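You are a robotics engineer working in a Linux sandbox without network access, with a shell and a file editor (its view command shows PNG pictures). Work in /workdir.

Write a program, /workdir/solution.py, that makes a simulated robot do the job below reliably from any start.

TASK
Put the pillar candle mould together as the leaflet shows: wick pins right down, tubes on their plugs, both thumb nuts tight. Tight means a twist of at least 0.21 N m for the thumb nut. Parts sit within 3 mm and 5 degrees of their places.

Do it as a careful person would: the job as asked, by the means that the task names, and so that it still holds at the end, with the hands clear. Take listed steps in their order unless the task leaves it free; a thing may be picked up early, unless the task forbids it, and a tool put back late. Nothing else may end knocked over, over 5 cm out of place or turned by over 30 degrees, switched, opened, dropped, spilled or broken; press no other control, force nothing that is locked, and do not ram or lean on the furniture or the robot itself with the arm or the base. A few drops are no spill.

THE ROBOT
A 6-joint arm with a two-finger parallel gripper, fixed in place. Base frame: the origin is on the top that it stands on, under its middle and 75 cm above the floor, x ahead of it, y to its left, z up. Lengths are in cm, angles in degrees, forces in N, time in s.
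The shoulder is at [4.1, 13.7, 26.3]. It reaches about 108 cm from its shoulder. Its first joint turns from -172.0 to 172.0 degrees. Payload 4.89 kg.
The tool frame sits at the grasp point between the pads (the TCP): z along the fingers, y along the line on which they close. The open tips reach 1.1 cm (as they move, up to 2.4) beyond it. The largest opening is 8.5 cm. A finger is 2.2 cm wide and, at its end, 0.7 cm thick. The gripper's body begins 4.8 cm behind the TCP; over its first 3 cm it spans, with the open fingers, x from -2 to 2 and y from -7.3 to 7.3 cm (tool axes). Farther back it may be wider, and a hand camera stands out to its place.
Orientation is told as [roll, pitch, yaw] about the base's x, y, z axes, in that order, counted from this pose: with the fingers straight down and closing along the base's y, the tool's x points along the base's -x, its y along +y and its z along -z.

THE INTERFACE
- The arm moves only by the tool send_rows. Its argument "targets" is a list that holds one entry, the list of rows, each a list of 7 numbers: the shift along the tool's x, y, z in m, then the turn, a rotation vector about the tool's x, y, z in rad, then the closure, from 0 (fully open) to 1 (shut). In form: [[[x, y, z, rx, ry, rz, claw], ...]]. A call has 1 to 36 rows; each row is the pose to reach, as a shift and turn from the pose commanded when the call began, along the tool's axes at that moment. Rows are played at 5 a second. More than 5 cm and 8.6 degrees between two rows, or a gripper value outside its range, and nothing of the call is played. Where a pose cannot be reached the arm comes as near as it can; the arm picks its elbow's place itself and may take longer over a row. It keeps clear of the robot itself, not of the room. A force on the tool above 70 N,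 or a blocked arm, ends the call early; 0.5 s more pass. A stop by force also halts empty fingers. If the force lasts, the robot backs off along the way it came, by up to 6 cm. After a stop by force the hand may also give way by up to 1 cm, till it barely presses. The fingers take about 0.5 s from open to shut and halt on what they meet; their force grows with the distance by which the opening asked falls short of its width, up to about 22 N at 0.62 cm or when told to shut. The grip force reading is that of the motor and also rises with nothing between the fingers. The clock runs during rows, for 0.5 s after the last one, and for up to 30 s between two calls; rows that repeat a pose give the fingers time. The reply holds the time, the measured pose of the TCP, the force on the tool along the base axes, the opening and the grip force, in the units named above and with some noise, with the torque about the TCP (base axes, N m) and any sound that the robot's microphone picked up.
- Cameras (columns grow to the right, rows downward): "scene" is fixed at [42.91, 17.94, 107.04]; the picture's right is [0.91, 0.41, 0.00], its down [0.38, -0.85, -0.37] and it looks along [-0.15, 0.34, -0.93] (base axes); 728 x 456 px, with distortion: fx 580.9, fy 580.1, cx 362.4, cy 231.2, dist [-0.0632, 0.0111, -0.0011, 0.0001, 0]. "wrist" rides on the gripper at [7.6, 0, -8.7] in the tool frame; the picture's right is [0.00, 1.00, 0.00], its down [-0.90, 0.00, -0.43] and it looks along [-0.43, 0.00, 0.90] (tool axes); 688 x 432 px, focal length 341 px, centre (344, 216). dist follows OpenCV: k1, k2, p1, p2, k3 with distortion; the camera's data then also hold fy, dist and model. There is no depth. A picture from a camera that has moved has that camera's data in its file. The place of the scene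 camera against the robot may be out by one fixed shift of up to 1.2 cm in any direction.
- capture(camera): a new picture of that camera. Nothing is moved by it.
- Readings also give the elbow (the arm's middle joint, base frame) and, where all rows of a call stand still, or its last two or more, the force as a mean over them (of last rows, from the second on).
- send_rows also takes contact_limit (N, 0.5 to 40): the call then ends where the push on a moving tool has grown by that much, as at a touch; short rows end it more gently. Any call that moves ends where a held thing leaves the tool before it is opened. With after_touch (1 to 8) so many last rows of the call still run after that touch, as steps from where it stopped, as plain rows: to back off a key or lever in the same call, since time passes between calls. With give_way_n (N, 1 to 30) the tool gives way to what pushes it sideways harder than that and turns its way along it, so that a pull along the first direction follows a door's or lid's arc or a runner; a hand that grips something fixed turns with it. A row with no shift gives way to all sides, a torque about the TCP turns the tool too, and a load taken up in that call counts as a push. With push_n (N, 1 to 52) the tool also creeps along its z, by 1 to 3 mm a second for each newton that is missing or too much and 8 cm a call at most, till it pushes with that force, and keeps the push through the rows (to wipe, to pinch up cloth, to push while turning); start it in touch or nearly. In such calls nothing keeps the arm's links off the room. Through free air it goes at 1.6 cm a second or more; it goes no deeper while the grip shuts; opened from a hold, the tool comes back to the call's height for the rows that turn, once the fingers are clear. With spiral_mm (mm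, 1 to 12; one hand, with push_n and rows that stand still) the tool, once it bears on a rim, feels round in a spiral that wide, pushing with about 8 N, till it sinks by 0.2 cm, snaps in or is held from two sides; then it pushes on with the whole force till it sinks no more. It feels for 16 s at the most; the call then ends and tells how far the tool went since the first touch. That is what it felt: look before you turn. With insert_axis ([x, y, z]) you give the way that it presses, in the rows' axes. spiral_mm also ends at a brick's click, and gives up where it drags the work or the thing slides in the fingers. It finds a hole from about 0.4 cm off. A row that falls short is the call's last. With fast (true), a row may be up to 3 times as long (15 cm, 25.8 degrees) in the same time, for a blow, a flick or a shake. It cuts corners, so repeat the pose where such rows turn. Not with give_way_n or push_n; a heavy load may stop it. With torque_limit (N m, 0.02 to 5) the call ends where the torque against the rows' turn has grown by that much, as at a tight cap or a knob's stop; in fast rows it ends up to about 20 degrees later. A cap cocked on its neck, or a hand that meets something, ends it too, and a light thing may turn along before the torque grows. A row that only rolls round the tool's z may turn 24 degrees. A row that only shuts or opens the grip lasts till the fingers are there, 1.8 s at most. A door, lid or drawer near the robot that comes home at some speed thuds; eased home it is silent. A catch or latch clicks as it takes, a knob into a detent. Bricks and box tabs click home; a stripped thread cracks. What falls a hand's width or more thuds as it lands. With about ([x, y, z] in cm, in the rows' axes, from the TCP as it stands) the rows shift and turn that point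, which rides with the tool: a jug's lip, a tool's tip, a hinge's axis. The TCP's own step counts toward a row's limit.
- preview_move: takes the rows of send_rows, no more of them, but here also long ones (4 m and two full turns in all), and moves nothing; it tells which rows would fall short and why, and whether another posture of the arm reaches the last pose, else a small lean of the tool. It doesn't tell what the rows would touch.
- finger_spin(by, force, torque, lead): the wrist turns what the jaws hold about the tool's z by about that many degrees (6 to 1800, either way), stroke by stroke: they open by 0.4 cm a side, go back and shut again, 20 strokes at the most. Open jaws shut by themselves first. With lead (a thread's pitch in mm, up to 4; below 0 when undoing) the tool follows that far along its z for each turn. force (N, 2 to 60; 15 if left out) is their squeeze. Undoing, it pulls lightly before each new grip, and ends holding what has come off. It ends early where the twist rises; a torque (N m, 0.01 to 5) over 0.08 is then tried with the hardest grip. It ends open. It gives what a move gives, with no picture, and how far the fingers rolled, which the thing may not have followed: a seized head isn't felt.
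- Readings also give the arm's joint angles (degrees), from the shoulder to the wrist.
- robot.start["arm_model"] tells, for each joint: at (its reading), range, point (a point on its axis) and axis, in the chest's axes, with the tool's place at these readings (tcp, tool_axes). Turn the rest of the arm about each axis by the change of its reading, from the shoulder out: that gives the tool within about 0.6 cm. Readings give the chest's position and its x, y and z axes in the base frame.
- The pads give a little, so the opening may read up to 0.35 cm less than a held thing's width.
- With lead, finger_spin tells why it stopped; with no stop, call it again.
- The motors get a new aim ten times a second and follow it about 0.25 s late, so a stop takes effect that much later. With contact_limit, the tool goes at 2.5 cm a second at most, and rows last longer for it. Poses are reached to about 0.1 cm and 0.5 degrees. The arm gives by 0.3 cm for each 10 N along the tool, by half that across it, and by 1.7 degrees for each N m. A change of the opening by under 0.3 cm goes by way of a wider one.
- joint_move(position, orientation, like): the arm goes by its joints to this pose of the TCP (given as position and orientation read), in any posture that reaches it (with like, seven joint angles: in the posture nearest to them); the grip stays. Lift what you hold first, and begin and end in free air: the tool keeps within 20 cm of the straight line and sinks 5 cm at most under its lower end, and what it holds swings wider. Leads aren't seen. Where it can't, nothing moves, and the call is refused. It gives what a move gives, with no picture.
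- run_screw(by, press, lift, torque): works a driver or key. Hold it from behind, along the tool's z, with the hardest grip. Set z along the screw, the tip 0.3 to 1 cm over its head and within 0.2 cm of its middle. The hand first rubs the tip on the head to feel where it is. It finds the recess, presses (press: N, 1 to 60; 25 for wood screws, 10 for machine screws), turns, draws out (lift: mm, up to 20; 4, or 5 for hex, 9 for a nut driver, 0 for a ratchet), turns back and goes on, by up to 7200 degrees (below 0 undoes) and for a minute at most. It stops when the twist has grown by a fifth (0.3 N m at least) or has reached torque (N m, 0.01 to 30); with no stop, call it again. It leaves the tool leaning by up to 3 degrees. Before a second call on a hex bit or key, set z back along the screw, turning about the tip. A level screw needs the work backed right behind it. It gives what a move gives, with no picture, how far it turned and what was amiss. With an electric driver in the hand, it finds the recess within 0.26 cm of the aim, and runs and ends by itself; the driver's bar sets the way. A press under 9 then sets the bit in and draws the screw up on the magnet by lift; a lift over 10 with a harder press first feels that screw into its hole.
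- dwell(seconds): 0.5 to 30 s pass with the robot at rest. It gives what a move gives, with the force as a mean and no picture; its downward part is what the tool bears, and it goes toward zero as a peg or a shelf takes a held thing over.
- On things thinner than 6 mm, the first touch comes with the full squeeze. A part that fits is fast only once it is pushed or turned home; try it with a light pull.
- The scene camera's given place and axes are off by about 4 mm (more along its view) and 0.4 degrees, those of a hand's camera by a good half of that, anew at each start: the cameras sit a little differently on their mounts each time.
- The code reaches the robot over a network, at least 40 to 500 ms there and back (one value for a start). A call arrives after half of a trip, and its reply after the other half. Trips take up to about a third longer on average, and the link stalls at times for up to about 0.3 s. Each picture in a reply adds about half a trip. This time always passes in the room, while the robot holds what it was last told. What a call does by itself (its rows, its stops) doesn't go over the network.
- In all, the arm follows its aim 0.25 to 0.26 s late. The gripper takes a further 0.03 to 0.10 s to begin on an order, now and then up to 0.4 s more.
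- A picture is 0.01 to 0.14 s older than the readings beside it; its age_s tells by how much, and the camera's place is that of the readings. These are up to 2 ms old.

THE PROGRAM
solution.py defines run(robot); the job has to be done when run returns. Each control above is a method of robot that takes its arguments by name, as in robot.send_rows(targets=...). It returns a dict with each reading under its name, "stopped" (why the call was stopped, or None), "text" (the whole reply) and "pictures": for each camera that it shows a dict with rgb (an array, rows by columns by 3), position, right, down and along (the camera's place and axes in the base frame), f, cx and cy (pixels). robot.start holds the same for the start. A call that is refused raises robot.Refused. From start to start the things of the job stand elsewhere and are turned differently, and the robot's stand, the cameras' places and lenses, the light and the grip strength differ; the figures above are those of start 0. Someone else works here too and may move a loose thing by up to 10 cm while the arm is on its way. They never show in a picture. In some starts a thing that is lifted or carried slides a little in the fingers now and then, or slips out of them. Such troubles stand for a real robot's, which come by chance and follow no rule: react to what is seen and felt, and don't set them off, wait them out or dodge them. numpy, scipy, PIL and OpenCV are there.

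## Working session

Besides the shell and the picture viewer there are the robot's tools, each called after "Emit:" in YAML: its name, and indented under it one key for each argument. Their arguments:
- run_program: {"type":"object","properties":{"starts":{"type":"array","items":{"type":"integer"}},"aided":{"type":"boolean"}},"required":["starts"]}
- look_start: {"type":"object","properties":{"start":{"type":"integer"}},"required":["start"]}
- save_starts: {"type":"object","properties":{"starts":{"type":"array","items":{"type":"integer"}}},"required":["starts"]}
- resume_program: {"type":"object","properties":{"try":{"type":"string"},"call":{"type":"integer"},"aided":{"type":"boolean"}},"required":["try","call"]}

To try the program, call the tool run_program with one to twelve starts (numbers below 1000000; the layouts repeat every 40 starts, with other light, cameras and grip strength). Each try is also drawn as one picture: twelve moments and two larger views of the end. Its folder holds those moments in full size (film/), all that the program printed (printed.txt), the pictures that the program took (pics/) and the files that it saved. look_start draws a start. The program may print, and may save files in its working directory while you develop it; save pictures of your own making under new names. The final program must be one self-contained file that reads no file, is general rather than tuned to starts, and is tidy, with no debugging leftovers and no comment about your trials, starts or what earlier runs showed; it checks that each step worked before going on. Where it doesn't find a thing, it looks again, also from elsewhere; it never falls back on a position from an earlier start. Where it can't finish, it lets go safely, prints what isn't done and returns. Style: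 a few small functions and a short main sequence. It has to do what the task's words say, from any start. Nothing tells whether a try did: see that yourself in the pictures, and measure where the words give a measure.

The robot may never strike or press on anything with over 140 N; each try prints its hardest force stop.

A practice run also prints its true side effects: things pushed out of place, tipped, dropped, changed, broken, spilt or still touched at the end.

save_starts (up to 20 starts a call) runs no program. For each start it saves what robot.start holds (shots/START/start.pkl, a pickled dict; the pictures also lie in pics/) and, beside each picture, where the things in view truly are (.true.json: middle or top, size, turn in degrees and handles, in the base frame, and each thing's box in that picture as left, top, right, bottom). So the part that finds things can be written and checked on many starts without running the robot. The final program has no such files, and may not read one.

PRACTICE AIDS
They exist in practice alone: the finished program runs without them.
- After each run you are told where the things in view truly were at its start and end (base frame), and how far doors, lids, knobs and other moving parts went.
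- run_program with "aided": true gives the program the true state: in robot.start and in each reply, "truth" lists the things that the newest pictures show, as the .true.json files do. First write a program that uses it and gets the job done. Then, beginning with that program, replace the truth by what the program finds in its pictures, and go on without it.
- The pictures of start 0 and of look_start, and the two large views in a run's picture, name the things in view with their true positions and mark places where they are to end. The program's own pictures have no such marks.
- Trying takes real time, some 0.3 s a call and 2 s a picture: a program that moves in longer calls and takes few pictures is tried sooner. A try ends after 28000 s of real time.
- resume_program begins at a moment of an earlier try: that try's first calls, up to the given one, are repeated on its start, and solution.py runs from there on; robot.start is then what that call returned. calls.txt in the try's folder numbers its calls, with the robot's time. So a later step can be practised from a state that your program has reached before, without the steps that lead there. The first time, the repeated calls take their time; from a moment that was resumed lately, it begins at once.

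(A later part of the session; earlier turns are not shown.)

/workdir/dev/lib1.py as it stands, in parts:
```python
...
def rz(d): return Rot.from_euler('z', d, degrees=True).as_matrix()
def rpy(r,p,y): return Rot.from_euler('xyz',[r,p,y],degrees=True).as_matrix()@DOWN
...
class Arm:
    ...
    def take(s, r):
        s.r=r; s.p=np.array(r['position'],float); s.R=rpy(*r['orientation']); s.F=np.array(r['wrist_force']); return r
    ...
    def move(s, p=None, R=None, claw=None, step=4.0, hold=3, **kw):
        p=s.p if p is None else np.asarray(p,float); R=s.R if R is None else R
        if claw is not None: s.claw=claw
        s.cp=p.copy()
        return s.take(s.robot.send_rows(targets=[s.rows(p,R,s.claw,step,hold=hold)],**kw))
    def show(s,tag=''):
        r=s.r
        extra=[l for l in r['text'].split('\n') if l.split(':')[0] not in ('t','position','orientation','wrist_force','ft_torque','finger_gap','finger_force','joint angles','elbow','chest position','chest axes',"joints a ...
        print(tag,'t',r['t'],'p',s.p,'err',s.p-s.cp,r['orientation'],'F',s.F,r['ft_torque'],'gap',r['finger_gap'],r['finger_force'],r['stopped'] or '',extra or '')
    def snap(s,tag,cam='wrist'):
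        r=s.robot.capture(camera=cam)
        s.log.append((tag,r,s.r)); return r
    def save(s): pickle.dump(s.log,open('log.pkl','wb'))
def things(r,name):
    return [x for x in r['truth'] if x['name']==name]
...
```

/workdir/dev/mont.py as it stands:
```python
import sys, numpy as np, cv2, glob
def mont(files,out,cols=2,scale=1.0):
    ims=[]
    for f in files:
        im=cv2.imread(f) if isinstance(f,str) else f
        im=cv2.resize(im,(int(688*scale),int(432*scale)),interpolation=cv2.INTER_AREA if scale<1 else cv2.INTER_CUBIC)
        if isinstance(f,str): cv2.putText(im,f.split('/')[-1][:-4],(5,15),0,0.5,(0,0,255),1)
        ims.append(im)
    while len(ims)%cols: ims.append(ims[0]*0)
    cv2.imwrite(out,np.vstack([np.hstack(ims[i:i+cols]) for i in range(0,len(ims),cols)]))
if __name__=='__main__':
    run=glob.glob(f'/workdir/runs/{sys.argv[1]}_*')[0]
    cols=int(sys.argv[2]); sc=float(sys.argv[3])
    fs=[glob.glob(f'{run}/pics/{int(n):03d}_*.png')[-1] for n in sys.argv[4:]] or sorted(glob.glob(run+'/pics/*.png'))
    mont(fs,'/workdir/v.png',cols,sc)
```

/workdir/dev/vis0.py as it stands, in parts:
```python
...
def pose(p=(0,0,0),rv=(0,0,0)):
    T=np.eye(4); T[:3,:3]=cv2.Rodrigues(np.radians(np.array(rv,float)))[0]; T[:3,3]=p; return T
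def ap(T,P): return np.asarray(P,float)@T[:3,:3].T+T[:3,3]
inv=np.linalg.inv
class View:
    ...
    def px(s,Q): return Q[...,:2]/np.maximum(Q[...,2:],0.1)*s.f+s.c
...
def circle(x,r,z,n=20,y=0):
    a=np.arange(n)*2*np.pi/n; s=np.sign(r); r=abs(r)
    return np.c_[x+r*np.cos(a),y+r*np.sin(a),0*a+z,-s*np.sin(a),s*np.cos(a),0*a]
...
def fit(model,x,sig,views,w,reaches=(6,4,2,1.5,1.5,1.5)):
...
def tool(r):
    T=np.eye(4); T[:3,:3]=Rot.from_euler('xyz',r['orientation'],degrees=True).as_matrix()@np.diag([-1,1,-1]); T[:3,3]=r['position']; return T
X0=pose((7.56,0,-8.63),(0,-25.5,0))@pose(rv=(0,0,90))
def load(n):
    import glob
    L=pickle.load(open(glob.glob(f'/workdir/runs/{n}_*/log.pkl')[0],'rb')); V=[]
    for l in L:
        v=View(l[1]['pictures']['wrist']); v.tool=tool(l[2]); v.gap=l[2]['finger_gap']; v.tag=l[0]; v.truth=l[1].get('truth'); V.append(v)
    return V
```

```bash
cd /workdir/dev; cat > g3.py <<'EOF'
from vis0 import *
V=load('005'); X=X0@pose([0.115,0.092,0.236],[0.332,-0.021,0.189])
def circ(T,x,r,z,views,w,name,reaches=(2,1.5,1.5,1,1),y=0):
    s=np.sign(r)
    m=lambda q,v:(inv(v.tool@X)@T,circle(q[0],q[3],q[2],36,q[1]))
    q,info,sd=fit(m,[x,y,z,r],[.3,.3,.3,.2],views,w,reaches)
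    print(name,q,[round(float(np.median(abs(i[2][i[3]]))),2) for i in info if i[3].any()])
B=pose([27.806,-49.599,0],(0,0,-90.19))
for x in(-5.9,0,5.9): circ(B,x,-.3,2.1,V[2:13],(1,0,0),'basehole',(4,3,2,2,1.5))
for x in(-9.7,9.7): circ(B,x,.28,12.45,[V[i] for i in(2,4,7,10,11)],(2,-1,0),'studtop',(4,3,2,2,1.5))
P=pose([28.1,-28.8,0],(0,0,1)); W=V[14:17]+[V[13]]
for x in(-9.7,9.7): circ(P,x,-.5,1.8,W,(1,0,0),'padhole',(5,4,3,2,1.5))
for x in(-5.9,0,5.9):
    circ(P,x,1.5,2.6,W+[V[17]],(1,0,0),'plugtop',(4,3,2,1.5,1.5))
    circ(P,x,-.28,2.3,W+[V[17]],(1,0,0),'plugbore',(4,3,2,1.5,1.5))
Bl=pose([39.7,-13.7,1.5],(0,0,177))
for sg in (1,-1):
  T=Bl@pose(rv=(18*sg,0,0))
  for x in(-9.7,9.7): circ(T,x,-.5,0,V[18:22],(-.5,0,1),'bluehole',(5,4,3,2,1.5))
  for x in(-5.9,0,5.9): circ(T,x,-1.3,0,V[18:22],(0,0,1),'bluebig',(5,4,3,2,1.5))
I=np.eye(4)
circ(I,21.1,2.05,7.6,V[26:30],(2,-1,0),'tube out',y=-71.5)
circ(I,21.1,-1.8,7.6,V[26:30],(2,-1,0),'tube in',y=-71.5)
circ(I,41.2,-.42,1.8,V[22:26],(1,0,0),'nut hole',y=-40.5)
def ortho(v,T,hx,hy,res):
    gx,gy=np.meshgrid(np.arange(-hx,hx,res)+res/2,np.arange(-hy,hy,res)+res/2)
    uv=v.px(ap(inv(v.tool@X)@T,np.stack([gx,gy,0*gx],-1)))
    return cv2.remap(v.rgb,uv.astype('float32'),None,cv2.INTER_CUBIC).clip(0,255).astype('uint8')[...,::-1]
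cv2.imwrite('../v.png',np.vstack([ortho(V[15],P@pose((0,0,1.8)),14,3.5,.02),ortho(V[19],Bl@pose(rv=(-18,0,0))@pose((0,0,.7)),14,3.5,.02),ortho(V[19],Bl@pose(rv=(18,0,0))@pose((0,0,.7)),14,3.5,.02)]))
EOF
python g3.py
```

```text
basehole [-6.227 -0.01   2.161 -0.29 ] [0.25, 0.31, 0.13, 0.08, 0.23, 0.12, 0.1, 0.25, 0.32, 0.16, 0.29]
basehole [-0.01  -0.013  2.152 -0.286] [0.26, 0.38, 0.17, 0.22, 0.31, 0.18, 0.16, 0.17, 0.33, 0.1, 0.27]
basehole [ 6.209 -0.009  2.144 -0.287] [0.27, 0.31, 0.38, 0.29, 0.44, 0.25, 0.27, 0.27, 0.36, 0.08, 0.21]
studtop [-10.125  -0.009  12.303   0.433] [0.49, 0.78, 0.48, 0.54, 0.36]
studtop [10.185 -0.012 12.203  0.415] [0.53, 0.56, 0.28, 0.72, 0.61]
padhole [-10.504   0.012   1.801  -0.177] [0.26, 0.49, 0.46]
padhole [10.288  0.062  1.776 -0.477] [0.54, 0.07, 0.04]
plugtop [-6.189 -0.01   2.475  1.526] [0.45, 0.16, 0.13, 0.08]
plugbore [-6.186  0.     2.29  -0.292] [0.35, 0.16, 0.09, 0.08]
plugtop [0.032 0.023 2.489 1.527] [0.47, 0.16, 0.13, 0.07]
plugbore [ 0.023  0.047  2.299 -0.294] [0.31, 0.45, 0.1, 0.24]
plugtop [6.253 0.061 2.497 1.528] [0.22, 0.67, 0.35, 0.24]
plugbore [ 6.154  0.123  2.389 -0.346] [0.64, 0.45, 0.43, 0.51]
bluehole [-10.194   0.08   -0.246  -0.481] [0.22, 0.11, 0.26, 0.1]
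bluehole [10.319 -0.121 -0.246 -0.485] [0.14, 0.11, 0.09, 0.1]
bluebig [-6.182  0.045 -0.253 -1.335] [0.14, 0.09, 0.31, 0.17]
bluebig [ 0.048 -0.023 -0.259 -1.337] [0.25, 0.13, 0.27, 0.17]
bluebig [ 6.287 -0.081 -0.248 -1.343] [0.14, 0.14, 0.19, 0.17]
bluehole [-10.251   0.247  -0.382  -0.442] [0.47, 0.45, 0.58, 0.5]
bluehole [10.24  -0.027 -0.025 -0.457] [0.32, 0.57, 0.67, 0.31]
bluebig [-6.042 -0.061  0.177 -1.294] [0.55, 0.63, 0.58, 0.64]
bluebig [ 0.047  0.029  0.147 -1.331] [0.52, 0.36, 0.58, 0.66]
bluebig [ 6.27   0.051  0.056 -1.32 ] [0.73, 0.84, 0.53, 0.17]
tube out [ 21.077 -71.481   7.507   2.056] [0.16, 0.44, 0.08, 0.08]
tube in [ 21.078 -71.476   7.512  -1.792] [0.18, 0.46, 0.11, 0.1]
nut hole [ 41.22  -40.506   1.622  -0.455] [0.18, 0.37, 0.45, 0.11]
```

View /workdir/v.png

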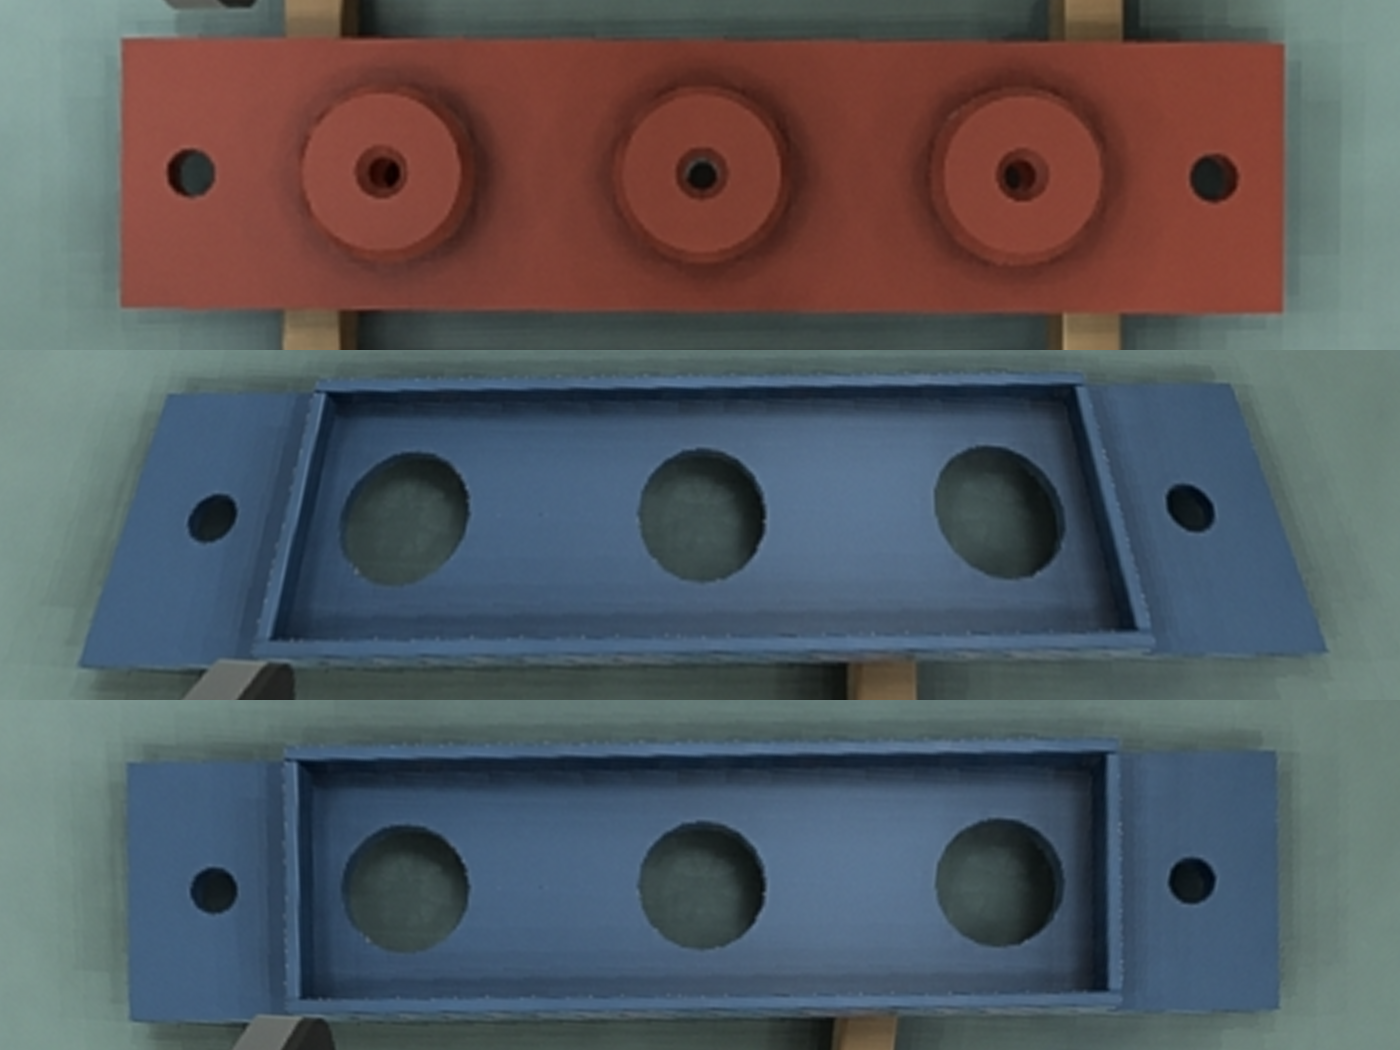

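```bash
cd /workdir; cat dev/lib1.py > solution.py; cat >> solution.py <<'EOF'
def run(robot):
    a=Arm(robot)
    a.move([10,-55,20],rpy(0,0,-90)); a.move([10,-55,4]); 
    for d,n,hold,kw in ((0.003,1,2,{}),(0.02,1,2,{}),(0.06,1,2,{}),(0.15,1,2,{}),(0.5,1,2,{}),(0.5,20,2,{}),(0.5,2,2,dict(contact_limit=5))):
        E=[]
        for k in range(10):
            sg=(-1)**k; p=a.p.copy()
            a.take(robot.send_rows(targets=[[[sg*d/100*min(i,n)/n,0,0,0,0,0,0] for i in range(1,n+hold+1)]],**kw))
            E.append(a.R.T@(a.p-p)-[sg*d,0,0])
        print(d,n,kw,np.round(np.sqrt(np.mean(np.square(E),0)),3).tolist())
    for g in (8.5,6.5,5.4,4.1,3.0,0.4):
        a.move([10,-55,3.2],claw=1-g/8.5,hold=4); a.move([10,-55,0.5],step=0.1,hold=0,contact_limit=2); a.show(g)
        a.move([10,-55,3.2])
    a.move([10,-55,20],claw=0.2)
    R=rpy(0,0,1.3); c=np.array([28.13,-28.78,0])+R[:,0]*2.0
    a.move([20,-40,20],R); a.move(c+[0,0,12],R); a.show('hover'); a.snap('hover')
    a.move(c+[0,0,4.5],R); a.move(c+[0,0,2.9],R,step=.4,contact_limit=4); a.show('down'); a.snap('down')
    a.move(claw=1,hold=5); a.show('grip'); a.snap('grip'); g=a.p.copy()
    a.move(c+[0,0,17],R); a.show('lift'); a.snap('lift')
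    off=R.T@(np.array([28.13,-28.78,1.2])-g); off[1]=0; print(off)
    R=rpy(0,0,-90.19); t=np.array([27.806,-49.599,0])-R@off
    a.move(t+[0,0,15],R); a.show('above'); a.snap('above')
    a.move(t+[0,0,12.9],R); a.show('above'); a.snap('above')
    a.move(t+[0,0,11],R,step=.2,contact_limit=4); a.show('in'); a.snap('in')
    a.save()
EOF
```

```text
(no output)
```

Emit:
run_program:
  starts: [6]
  aided: true

```text
start 6: the program ran to its end; ended at 192 s after 107 calls; force stops 0; side effects: pm seal is still touched; picture: runs/007_start6/film.png
truly, at the start (base frame, cm): red sealing pad middle [28.1, -28.8, 1.9], turned 1.0 degrees; blue pouring plate middle [39.7, -13.7, 1.5], turned 177.0 degrees; wick pin middle [28.6, -87.5, 6.1], turned -75.0 degrees; mould tube middle [21.1, -71.5, 3.8], turned -124.0 degrees; wick pin middle [33.5, -86.2, 6.1], turned -75.0 degrees; mould tube middle [29.5, -68.5, 3.8], turned 36.0 degrees; wick pin middle [38.3, -84.8, 6.1], turned -75.0 degrees; mould tube middle [36.3, -76.9, 3.8], turned 10.0 degrees; thumb nut middle [41.2, -40.5, 0.9], turned -21.0 degrees; thumb nut middle [40.1, -62.7, 0.9], turned -7.0 degrees; mould base middle [27.8, -49.6, 6.2], turned -90.0 degrees
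truly, at the end (base frame, cm): red sealing pad middle [27.7, -49.7, 12.7], turned -90.0 degrees; blue pouring plate middle [39.7, -13.7, 1.4], turned 177.0 degrees; wick pin middle [28.6, -87.5, 6.1], turned -75.0 degrees; mould tube middle [21.1, -71.5, 3.8], turned -124.0 degrees; wick pin middle [33.5, -86.2, 6.1], turned -75.0 degrees; mould tube middle [29.5, -68.5, 3.8], turned 36.0 degrees; wick pin middle [38.3, -84.8, 6.1], turned -75.0 degrees; mould tube middle [36.3, -76.9, 3.8], turned 10.0 degrees; thumb nut middle [41.2, -40.5, 0.9], turned -21.0 degrees; thumb nut middle [40.1, -62.7, 0.9], turned -7.0 degrees; mould base middle [27.8, -49.6, 6.2], turned -90.0 degrees; plate rest middle [28.0, -24.1, 0.6], turned -88.0 degrees; leaflet middle [56.2, -49.8, 13.3], turned -91.0 degrees; pin block middle [33.6, -86.1, 1.3], turned -75.0 degrees
s the tool got ["stopped in row 12: the force on the tool changed by as much as was asked; the commanded pose now lies on the row's line, as far along as the tool got"]
3.0 t 161.5 p [  9.94 -55.05   2.39] err [-0.06 -0.05  1.89] [0.1, 0.1, -90.0] F [0.  0.3 1.4] [0.01, 0.02, -0.02] gap 3.02 0.0 stopped in row 12: the force on the tool changed by as much as was asked; the commanded pose now lies on the row's line, as far along as the tool got ["stopped in row 12: the force on the tool changed by as much as was asked; the commanded pose now lies on the row's line, as far along as the tool got"]
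0.4 t 167.4 p [  9.96 -54.91   2.39] err [-0.04  0.09  1.89] [0.1, 0.1, -89.9] F [ 0.3 -0.1 -0.1] [-0.02, 0.02, -0.02] gap 0.44 0.1 stopped in row 11: the force on the tool changed by as much as was asked; the commanded pose now lies on the row's line, as far along as the tool got ["stopped in row 11: the force on the tool changed by as much as was asked; the commanded pose now lies on the row's line, as far along as the tool got"]
hover t 176.6 p [ 26.13 -28.75  11.92] err [-0.    0.08 -0.08] [-0.1, 0.0, 1.4] F [-0.5  0.5 -0.8] [-0.02, 0.01, -0.04] gap 6.79 0.0  ['mean force: [0.58, 0.5, -0.38]']
down t 180.5 p [ 26.06 -28.91   2.85] err [-0.07 -0.08 -0.05] [-0.1, 0.0, 1.4] F [ 0.5  0.5 -0.1] [-0.02, -0.02, 0.01] gap 6.79 0.1  ['mean force: [-0.04, -0.07, 0.06]']
grip t 182.7 p [ 26.06 -28.9    2.89] err [0.   0.01 0.04] [-0.1, 0.0, 1.4] F [ 0.8 -0.4  0.1] [-0.01, -0.01, -0.02] gap 5.4 31.7  ['mean force: [-0.16, 0.31, 0.47]']
lift t 184.8 p [ 26.15 -28.7   16.91] err [ 0.02  0.13 -0.09] [-0.1, 0.0, 1.4] F [ 0.   0.5 -1. ] [0.01, 0.0, 0.03] gap 5.4 31.7  ['mean force: [0.08, 0.61, -0.4]']
[-2.07  0.    1.69]
above t 188.5 p [ 27.8  -47.5   16.54] err [-0.01  0.03 -0.15] [0.1, 0.1, -90.3] F [ 0.  -0.2 -1.6] [0.05, -0.04, -0.02] gap 5.4 31.8  ['mean force: [-0.06, -0.3, -0.98]']
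above t 190.0 p [ 27.86 -47.5   14.62] err [0.05 0.03 0.03] [0.1, 0.1, -90.3] F [ 0.   0.2 -0.2] [0.0, -0.03, -0.02] gap 5.4 31.8  ['mean force: [-0.23, -0.25, -1.12]']
in t 192.0 p [ 27.71 -47.67  13.74] err [-0.1  -0.14  1.05] [0.1, 0.1, -90.3] F [ 0.2 -0.1 -0.6] [0.01, 0.02, 0.03] gap 5.4 31.7 stopped in row 7: the force on the tool changed by as much as was asked; the commanded pose now lies on the row's line, as far along as the tool got ["stopped in row 7: the force on the tool changed by as much as was asked; the commanded pose now lies on the row's line, as far along as the tool got"]
```

```bash
cd /workdir; sed 's/stopped in row.*//' runs/007_start6/printed.txt | cut -c1-150 | head -13; python - <<'EOF'
import pickle,sys; sys.path.insert(0,'dev')
from mont import mont
L=pickle.load(open('runs/007_start6/log.pkl','rb'))
g=lambda i:L[i][1]['pictures']['wrist']['rgb'][...,::-1]
mont([g(i) for i in (0,2,5,6)],'v.png',2,1)
EOF
```

```text
0.003 1 {} [0.003, 0.0, 0.006]
0.02 1 {} [0.052, 0.036, 0.017]
0.06 1 {} [0.047, 0.031, 0.055]
0.15 1 {} [0.047, 0.017, 0.035]
0.5 1 {} [0.062, 0.062, 0.067]
0.5 20 {} [0.081, 0.087, 0.069]
0.5 2 {'contact_limit': 5} [0.069, 0.049, 0.052]
8.5 t 136.5 p [  9.98 -55.02   1.07] err [-0.02 -0.02  0.57] [0.0, 0.1, -89.9] F [ 0.1 -0.2  0.2] [0.0, 0.04, 0.01] gap 8.53 0.4 
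6.5 t 143.3 p [ 10.01 -55.     1.75] err [0.01 0.   1.25] [0.0, 0.1, -89.9] F [ 0.4 -0.6  0.9] [-0.04, 0.04, -0.03] gap 6.52 0.0 
5.4 t 149.7 p [  9.99 -55.03   2.03] err [-0.01 -0.03  1.53] [0.0, 0.1, -89.9] F [0.4 0.3 0.2] [0.01, 0.01, -0.02] gap 5.4 0.4 
4.1 t 155.6 p [ 10.   -55.06   2.23] err [ 0.   -0.06  1.73] [0.0, 0.1, -89.9] F [0.4 0.3 1.6] [0.01, 0.01, 0.04] gap 4.13 0.0 
3.0 t 161.5 p [  9.94 -55.05   2.39] err [-0.06 -0.05  1.89] [0.1, 0.1, -90.0] F [0.  0.3 1.4] [0.01, 0.02, -0.02] gap 3.02 0.0 
0.4 t 167.4 p [  9.96 -54.91   2.39] err [-0.04  0.09  1.89] [0.1, 0.1, -89.9] F [ 0.3 -0.1 -0.1] [-0.02, 0.02, -0.02] gap 0.44 0.1 
```

View /workdir/v.png

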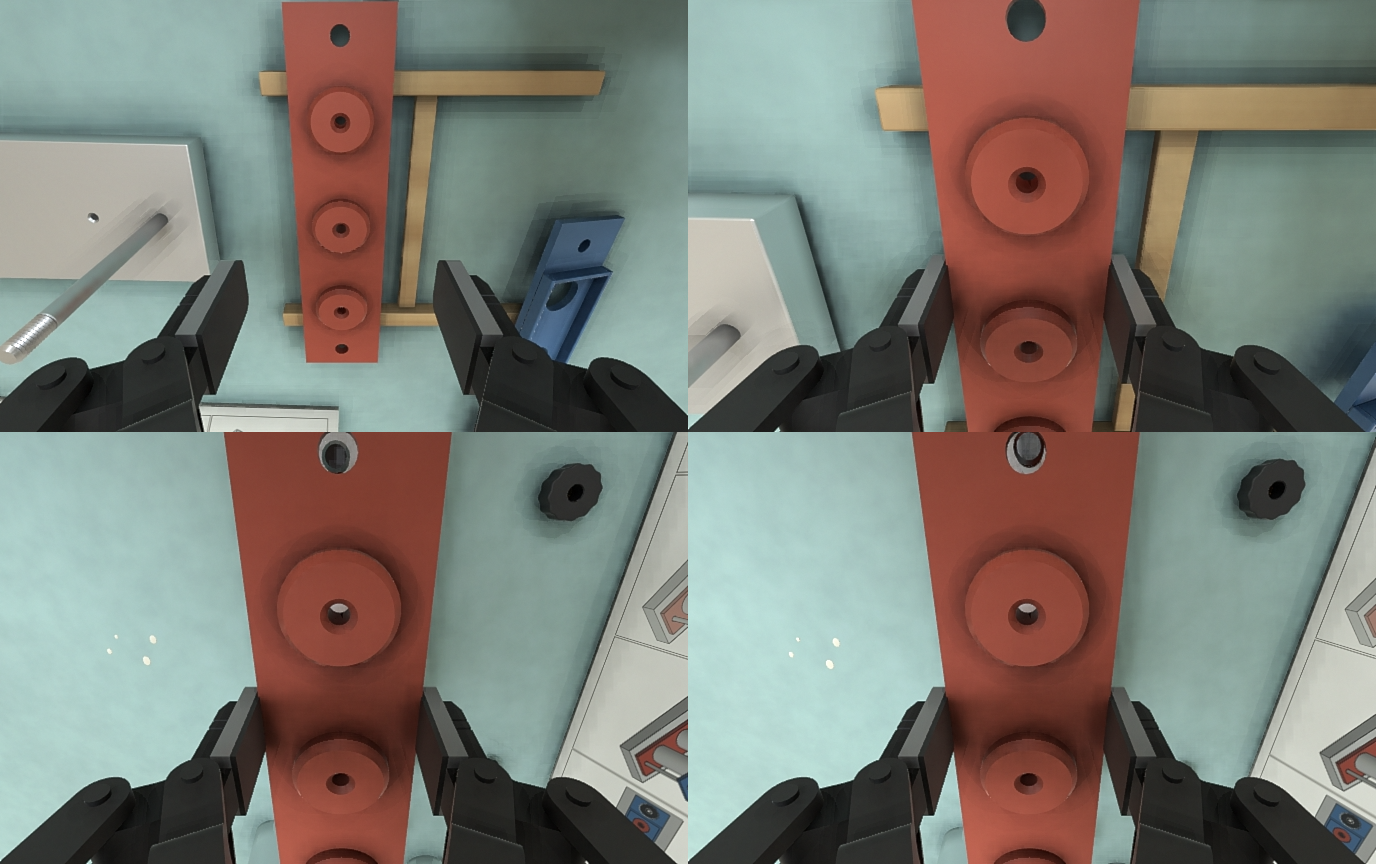

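```bash
cd /workdir; cat >> dev/lib1.py <<'EOF'
def short(s): return s
def _show(s,tag=''):
    r=s.r
    extra=[l[:230] for l in r['text'].split('\n') if l.split(':')[0] not in ('t','position','orientation','wrist_force','ft_torque','finger_gap','finger_force','joint angles','elbow','chest position','chest axes',"joints allow a turn about the tool's z of")]
    extra=[e[:17] if 'as much as was asked' in e else e for e in extra]
    print(tag,r['t'],s.p,'e',s.p-s.cp,r['orientation'],'F',s.F,r['ft_torque'],'gap',r['finger_gap'],r['finger_force'],*extra)
Arm.show=_show
def align(a,p,R,tol=0.04):
    for i in range(12):
        a.move(p,R,hold=2)
        if np.linalg.norm((a.p-p)[:2])<tol: break
    a.show(f'align{i}')
def push(a,n,rows,**kw):
    a.cp=a.p.copy(); a.take(a.robot.send_rows(targets=[[[0,0,0,0,0,0,a.claw]]*rows],push_n=n,**kw)); a.show(f'push {n} {rows} {kw}')
EOF
cat dev/lib1.py > solution.py; cat >> solution.py <<'EOF'
def run(robot):
    a=Arm(robot)
    off=np.array([-2.07,0,1.69]); B=np.array([27.806,-49.599,0]); ax=rz(-90.19)[:,0]
    R=rpy(0,0,-90.19); t=B-R@off
    align(a,t+[0,0,12.8],R)
    push(a,2,5); a.snap('p1'); push(a,2,10); push(a,2,10,give_way_n=2); push(a,2,20); a.snap('p2')
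    a.move(claw=0.25,hold=4); a.show('open'); a.snap('open'); a.move(a.p+[0,0,16]); r=a.snap('pad'); print(things(r,'red sealing pad'))
    R=rpy(0,0,0); pin=np.array([33.55,-86.15,0])
    a.move(pin+[0,0,20],R,claw=0.8); a.move(pin+[0,0,16],R); a.snap('pinhover')
    a.move(pin+[0,0,10.3],R,step=.5,contact_limit=3); a.show('pindown'); a.snap('pindown')
    a.move(claw=1,hold=5); a.show('grip'); a.snap('pingrip'); off=R.T@(pin+[0,0,.6]-a.p); off[1]=0
    a.move(a.p+[0,0,4],step=.5,contact_limit=5); a.show('lift'); a.move(a.p+[0,0,10]); a.snap('pinheld')
    t=B-R@off
    a.move(t+[0,0,14],R); a.move(t+[0,0,6],R); a.snap('pinabove'); align(a,t+[0,0,4],R); a.snap('pinabove')
    push(a,2,5); push(a,3,15); push(a,8,5); a.snap('pinin'); print('tip',a.p+R@off)
    a.move(claw=0.8,hold=4); a.show('open'); a.move(a.p+[0,0,10]); r=a.snap('pin'); print(things(r,'wick pin'))
    tube=np.array([21.08,-71.48,0]); R=rpy(0,0,0)
    a.move(tube+[0,0,20],R,claw=.3); a.move(tube+[0,0,13],R); a.snap('tubehover'); a.move(tube+[0,0,7],R,step=.5,contact_limit=3); a.show('down')
    a.move(claw=1,hold=5); a.show('grip'); a.snap('tubegrip'); off=R.T@(tube-a.p); off[1]=0
    a.move(a.p+[0,0,14]); t=B-R@off; a.move(t+[0,0,14],R); a.show('above'); a.snap('tubeheld'); a.move(t+[0,0,4],R,step=.5,contact_limit=3); align(a,t+[0,0,4],R); a.snap('tubeabove')
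    push(a,3,8); push(a,8,5); push(a,15,5); print('foot',a.p+R@off); a.snap('tubein')
    a.move(claw=0.3,hold=4); a.show('open'); a.move(a.p+[0,0,10]); r=a.snap('tube'); print(things(r,'mould tube'))
    a.save()
EOF
```

```text
(no output)
```

Emit:
resume_program:
  try: "007_start6"
  call: 106
  aided: true

```text
start 6: the program ran to its end; ended at 280 s after 58 calls; force stops 0; side effects: none; picture: runs/008_start6/film.png
truly, at the start (base frame, cm): red sealing pad middle [28.1, -28.8, 1.9], turned 1.0 degrees; blue pouring plate middle [39.7, -13.7, 1.5], turned 177.0 degrees; wick pin middle [28.6, -87.5, 6.1], turned -75.0 degrees; mould tube middle [21.1, -71.5, 3.8], turned -124.0 degrees; wick pin middle [33.5, -86.2, 6.1], turned -75.0 degrees; mould tube middle [29.5, -68.5, 3.8], turned 36.0 degrees; wick pin middle [38.3, -84.8, 6.1], turned -75.0 degrees; mould tube middle [36.3, -76.9, 3.8], turned 10.0 degrees; thumb nut middle [41.2, -40.5, 0.9], turned -21.0 degrees; thumb nut middle [40.1, -62.7, 0.9], turned -7.0 degrees; mould base middle [27.8, -49.6, 6.2], turned -90.0 degrees
truly, at the end (base frame, cm): red sealing pad middle [27.8, -49.6, 2.9], turned -90.0 degrees; blue pouring plate middle [39.7, -13.7, 1.4], turned 177.0 degrees; wick pin middle [28.6, -87.5, 6.1], turned -75.0 degrees; mould tube middle [27.8, -49.6, 6.6], turned -124.0 degrees; wick pin middle [27.7, -49.6, 6.1], turned -75.0 degrees; mould tube middle [29.5, -68.5, 3.8], turned 36.0 degrees; wick pin middle [38.3, -84.8, 6.1], turned -75.0 degrees; mould tube middle [36.3, -76.9, 3.8], turned 10.0 degrees; thumb nut middle [40.1, -62.7, 0.9], turned -7.0 degrees; mould base middle [27.8, -49.6, 6.2], turned -90.0 degrees; leaflet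 middle [56.2, -49.8, 13.3], turned -91.0 degrees; plate rest middle [28.0, -24.1, 0.6], turned -88.0 degrees; pin block middle [33.6, -86.1, 1.3], turned -75.0 degrees
.3  0.  -0.7] [0.03, 0.02, -0.02] gap 0.4 27.5 mean force: [0.14, 0.13, -0.1]
push 8 5 {} 244.9 [ 28.08 -49.66  10.61] e [ 0.02 -0.04 -1.45] [0.0, 0.1, 0.0] F [ 0.1  1.6 -0.5] [0.13, -0.04, -0.05] gap 0.4 27.9 mean force: [0.5, 0.33, 0.27]
tip [ 27.83 -49.66   0.68]
open 246.8 [ 28.08 -49.66  10.61] e [0. 0. 0.] [0.0, 0.1, 0.0] F [-0.9  0.9  1.1] [0.02, -0.01, 0.0] gap 1.69 0.0 mean force: [0.18, 0.34, -0.07]
[{'name': 'wick pin', 'centre': [28.6, -87.5, 6.1], 'size': [0.4, 0.4, 11.0], 'yaw': -75.0, 'tilt': 1, 'foot_top_z': [0.6, 11.6]}, {'name': 'wick pin', 'centre': [27.7, -49.6, 6.1], 'size': [0.4, 0.4, 11.0], 'yaw': -75.0, 'tilt': 2, 'foot_top_z': [0.6, 11.6]}, {'name': 'wick pin', 'centre': [38.3, -84.8, 6.1], 'size': [0.4, 0.4, 11.0], 'yaw': -75.0, 'tilt': 1, 'foot_top_z': [0.6, 11.6]}]
down 256.4 [ 21.09 -71.7    6.79] e [ 0.01 -0.22 -0.21] [0.1, -0.2, 0.0] F [-1.  -1.2 -0.4] [0.0, -0.01, -0.03] gap 6.0 0.1 mean force: [0.1, -0.05, 0.0]
grip 258.4 [ 21.09 -71.7    6.81] e [0.   0.   0.02] [0.1, -0.2, 0.0] F [-1.  -0.3  1.1] [0.0, 0.03, -0.02] gap 4.12 31.6 mean force: [0.01, 0.03, 0.06]
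above 262.9 [ 27.57 -49.59  20.88] e [-0.25  0.01  0.07] [-0.1, 0.3, 0.0] F [ 0.  -0.5 -1.3] [0.0, 0.02, 0.01] gap 4.12 31.2 mean force: [0.13, 0.61, -0.59]
align0 269.6 [ 27.83 -49.63  10.88] e [ 0.01 -0.03  0.07] [-0.1, 0.3, 0.0] F [-0.2 -0.3  0.8] [-0.03, 0.04, -0.01] gap 4.12 31.4 mean force: [0.23, -0.08, -0.59]
push 3 8 {} 271.9 [ 27.84 -49.61  10.04] e [ 0.01  0.02 -0.84] [-0.1, 0.3, 0.0] F [-0.9 -0.6 -0.9] [0.02, 0.01, 0.01] gap 4.12 32.1 mean force: [0.06, -0.32, -0.49]
push 8 5 {} 273.5 [ 27.82 -49.61   9.62] e [-0.02  0.   -0.42] [0.0, 0.2, 0.0] F [-2.1  0.8  7.7] [0.1, -0.07, 0.02] gap 4.12 32.0 mean force: [-1.07, 1.28, 5.21]
push 15 5 {} 275.1 [ 27.81 -49.62   9.61] e [-0.01 -0.01 -0.01] [0.0, 0.2, 0.0] F [-1.   5.8 14.9] [0.13, -0.05, 0.02] gap 4.12 31.6 mean force: [-1.46, 3.73, 14.02]
foot [ 27.8  -49.62   2.8 ]
open 277.6 [ 27.8  -49.61   9.6 ] e [-0.01  0.01 -0.01] [-0.1, 0.3, 0.0] F [-0.7  0.7 -0.8] [-0.02, 0.0, 0.01] gap 5.91 0.1 mean force: [-0.16, -0.23, 0.09]
[{'name': 'mould tube', 'centre': [27.8, -49.6, 6.6], 'size': [4.1, 4.1, 7.5], 'yaw': -124.0, 'tilt': 0, 'foot_top_z': [2.8, 10.3]}, {'name': 'mould tube', 'centre': [29.5, -68.5, 3.8], 'size': [4.1, 4.1, 7.5], 'yaw': 36.0, 'tilt': 0, 'foot_top_z': [0.0, 7.5]}, {'name': 'mould tube', 'centre': [36.3, -76.9, 3.8], 'size': [4.1, 4.1, 7.5], 'yaw': 10.0, 'tilt': 0, 'foot_top_z': [0.0, 7.5]}]
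```

```bash
cd /workdir; cut -c1-260 runs/008_start6/printed.txt | head -14; python - <<'EOF'
import pickle,sys,cv2,numpy as np; sys.path.insert(0,'dev')
L=pickle.load(open('runs/008_start6/log.pkl','rb'))
print([(i,l[0]) for i,l in enumerate(L)])
g=lambda i:L[i][1]['pictures']['wrist']['rgb'][...,::-1]
top=np.hstack([cv2.resize(g(i)[132:,284:404],None,fx=2.3,fy=2.3,interpolation=cv2.INTER_CUBIC) for i in (5,6,8,10,11)])
bot=np.hstack([g(i)[:,171:516] for i in (13,15,16,18)])
cv2.imwrite('v.png',np.vstack([top,bot]))
EOF
```

```text
align0 193.2 [ 27.84 -47.55  14.46] e [ 0.03 -0.02 -0.03] [-0.5, 0.1, -90.3] F [ 0.5  0.2 -1. ] [0.02, 0.02, -0.01] gap 5.4 31.7 mean force: [0.35, -0.02, -0.98]
push 2 5 {} 194.8 [ 27.85 -47.56  14.16] e [ 0.01 -0.01 -0.3 ] [-0.4, 0.1, -90.3] F [-0.1 -0.5 -1.5] [-0.03, 0.0, -0.04] gap 5.4 31.5 mean force: [-0.27, -0.14, -1.02]
push 2 10 {} 197.5 [ 27.85 -47.51  13.38] e [ 0.    0.05 -0.78] [-0.4, 0.1, -90.3] F [-0.9 -0.6 -1.6] [0.01, -0.01, 0.03] gap 5.4 31.2 mean force: [-0.11, -0.04, -0.94]
push 2 10 {'give_way_n': 2} 200.1 [ 27.83 -47.53  12.7 ] e [-0.02 -0.02 -0.68] [-0.4, 0.1, -90.3] F [-0.1  0.  -1. ] [0.02, -0.01, 0.02] gap 5.4 31.7 mean force: [-0.06, -0.12, -1.05]
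push 2 20 {} 204.7 [ 27.82 -47.52  11.3 ] e [-0.01  0.01 -1.4 ] [-0.4, 0.1, -90.3] F [ 0.1  0.5 -1.6] [0.04, -0.01, -0.04] gap 5.4 31.8 mean force: [-0.11, 0.07, -1.08]
open 206.8 [ 27.87 -47.53  11.28] e [ 0.05 -0.01 -0.02] [-0.4, 0.1, -90.3] F [ 0.4 -0.1  0.2] [0.0, 0.02, -0.01] gap 6.42 0.0 mean force: [0.02, 0.06, -0.27]
[{'name': 'red sealing pad', 'centre': [27.8, -49.5, 2.9], 'size': [23.2, 5.4, 1.3], 'yaw': -90.0, 'tilt': 0, 'foot_top_z': [2.2, 3.5]}]
pindown 217.7 [ 33.8  -86.08  10.55] e [0.25 0.07 0.25] [0.2, -0.1, 0.3] F [0.5 0.2 0.1] [0.0, 0.02, -0.01] gap 1.72 0.1 mean force: [-0.12, -0.06, -0.12]
grip 219.8 [ 33.8  -86.07  10.53] e [ 0.    0.01 -0.02] [0.2, -0.1, 0.3] F [ 0.8 -0.3  0.1] [-0.02, -0.01, 0.03] gap 0.4 27.5 mean force: [-0.01, 0.1, -0.04]
lift 223.0 [ 33.91 -86.06  14.36] e [ 0.11  0.01 -0.17] [0.2, -0.1, 0.3] F [ 0.1 -0.1 -0.8] [0.04, 0.0, -0.02] gap 0.4 27.6 mean force: [0.23, -0.14, 0.14]
align6 238.0 [ 28.05 -49.63  13.95] e [-0.01 -0.03  0.02] [-0.3, 0.2, 0.0] F [-0.5 -0.3  0.1] [-0.02, 0.01, -0.01] gap 0.4 27.8 mean force: [-0.15, -0.13, -0.28]
push 2 5 {} 239.7 [ 28.06 -49.62  13.52] e [ 0.01  0.01 -0.43] [-0.3, 0.2, 0.0] F [-0.4 -0.6  0. ] [0.0, 0.0, 0.0] gap 0.4 27.7 mean force: [0.31, 0.12, -0.3]
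push 3 15 {} 243.3 [ 28.06 -49.62  12.06] e [ 0.    0.   -1.46] [-0.3, 0.2, 0.0] F [ 0.3  0.  -0.7] [0.03, 0.02, -0.02] gap 0.4 27.5 mean force: [0.14, 0.13, -0.1]
push 8 5 {} 244.9 [ 28.08 -49.66  10.61] e [ 0.02 -0.04 -1.45] [0.0, 0.1, 0.0] F [ 0.1  1.6 -0.5] [0.13, -0.04, -0.05] gap 0.4 27.9 mean force: [0.5, 0.33, 0.27]
[(0, 'p1'), (1, 'p2'), (2, 'open'), (3, 'pad'), (4, 'pinhover'), (5, 'pindown'), (6, 'pingrip'), (7, 'pinheld'), (8, 'pinabove'), (9, 'pinabove'), (10, 'pinin'), (11, 'pin'), (12, 'tubehover'), (13, 'tubegrip'), (14, 'tubeheld'), (15, 'tubeabove'), (16, 'tubein'), (17, 'tube')]Traceback (most recent call last):
  File "<stdin>", line 6, in <module>
  File "<stdin>", line 4, in <lambda>
IndexError: list index out of range
```

View /workdir/v.png

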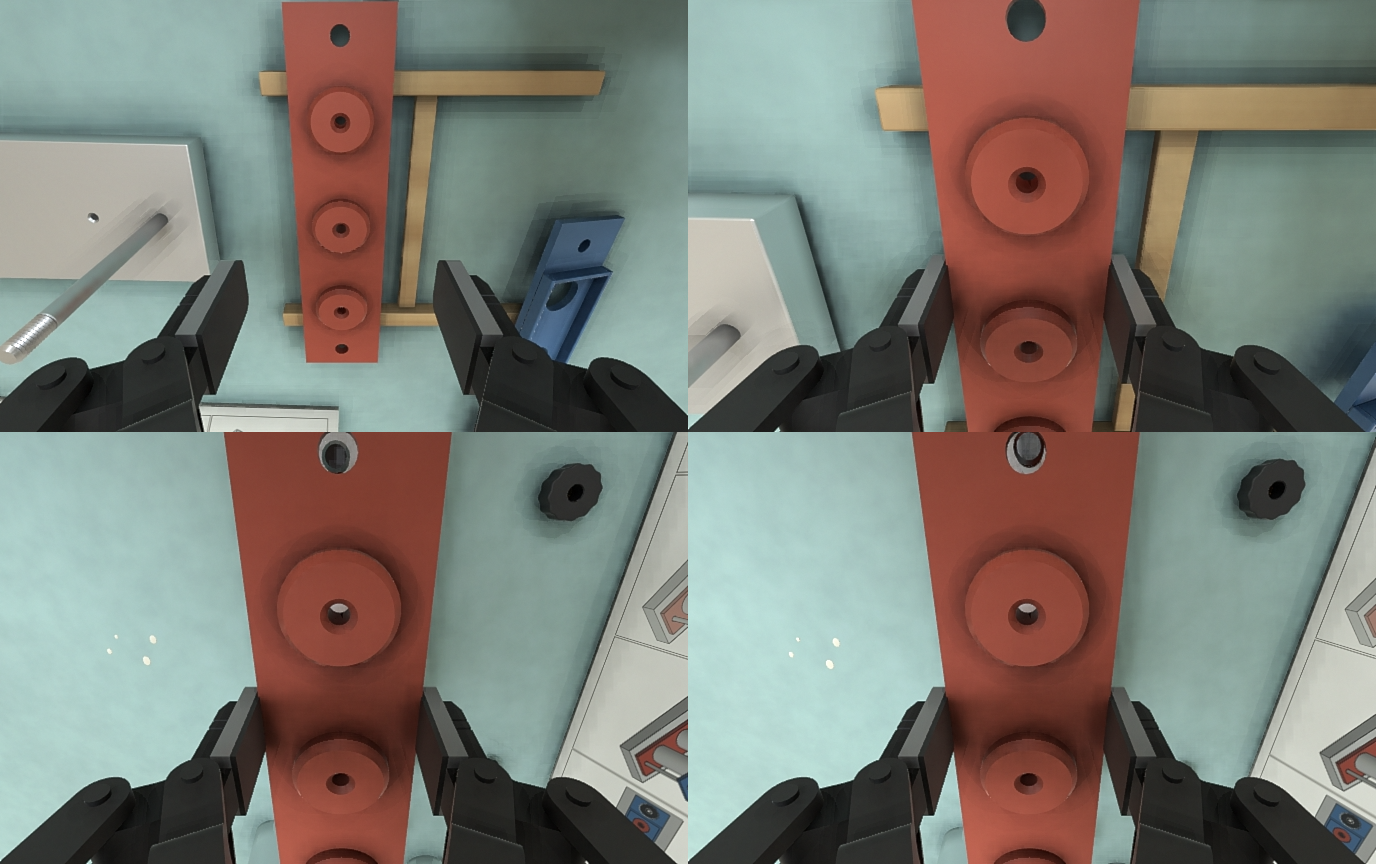

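```bash
cd /workdir; python - <<'EOF'
import pickle,sys,cv2,numpy as np; sys.path.insert(0,'dev')
L=pickle.load(open('runs/008_start6/log.pkl','rb'))
g=lambda i:L[i][1]['pictures']['wrist']['rgb'][...,::-1]
top=np.hstack([cv2.resize(g(i)[132:,284:404],None,fx=2.3,fy=2.3,interpolation=cv2.INTER_CUBIC) for i in (5,6,8,9,11)])
bot=np.hstack([g(i)[:,171:516] for i in (12,14,15,17)])
cv2.imwrite('v.png',np.vstack([top,bot]))
EOF
```

```text
(no output)
```

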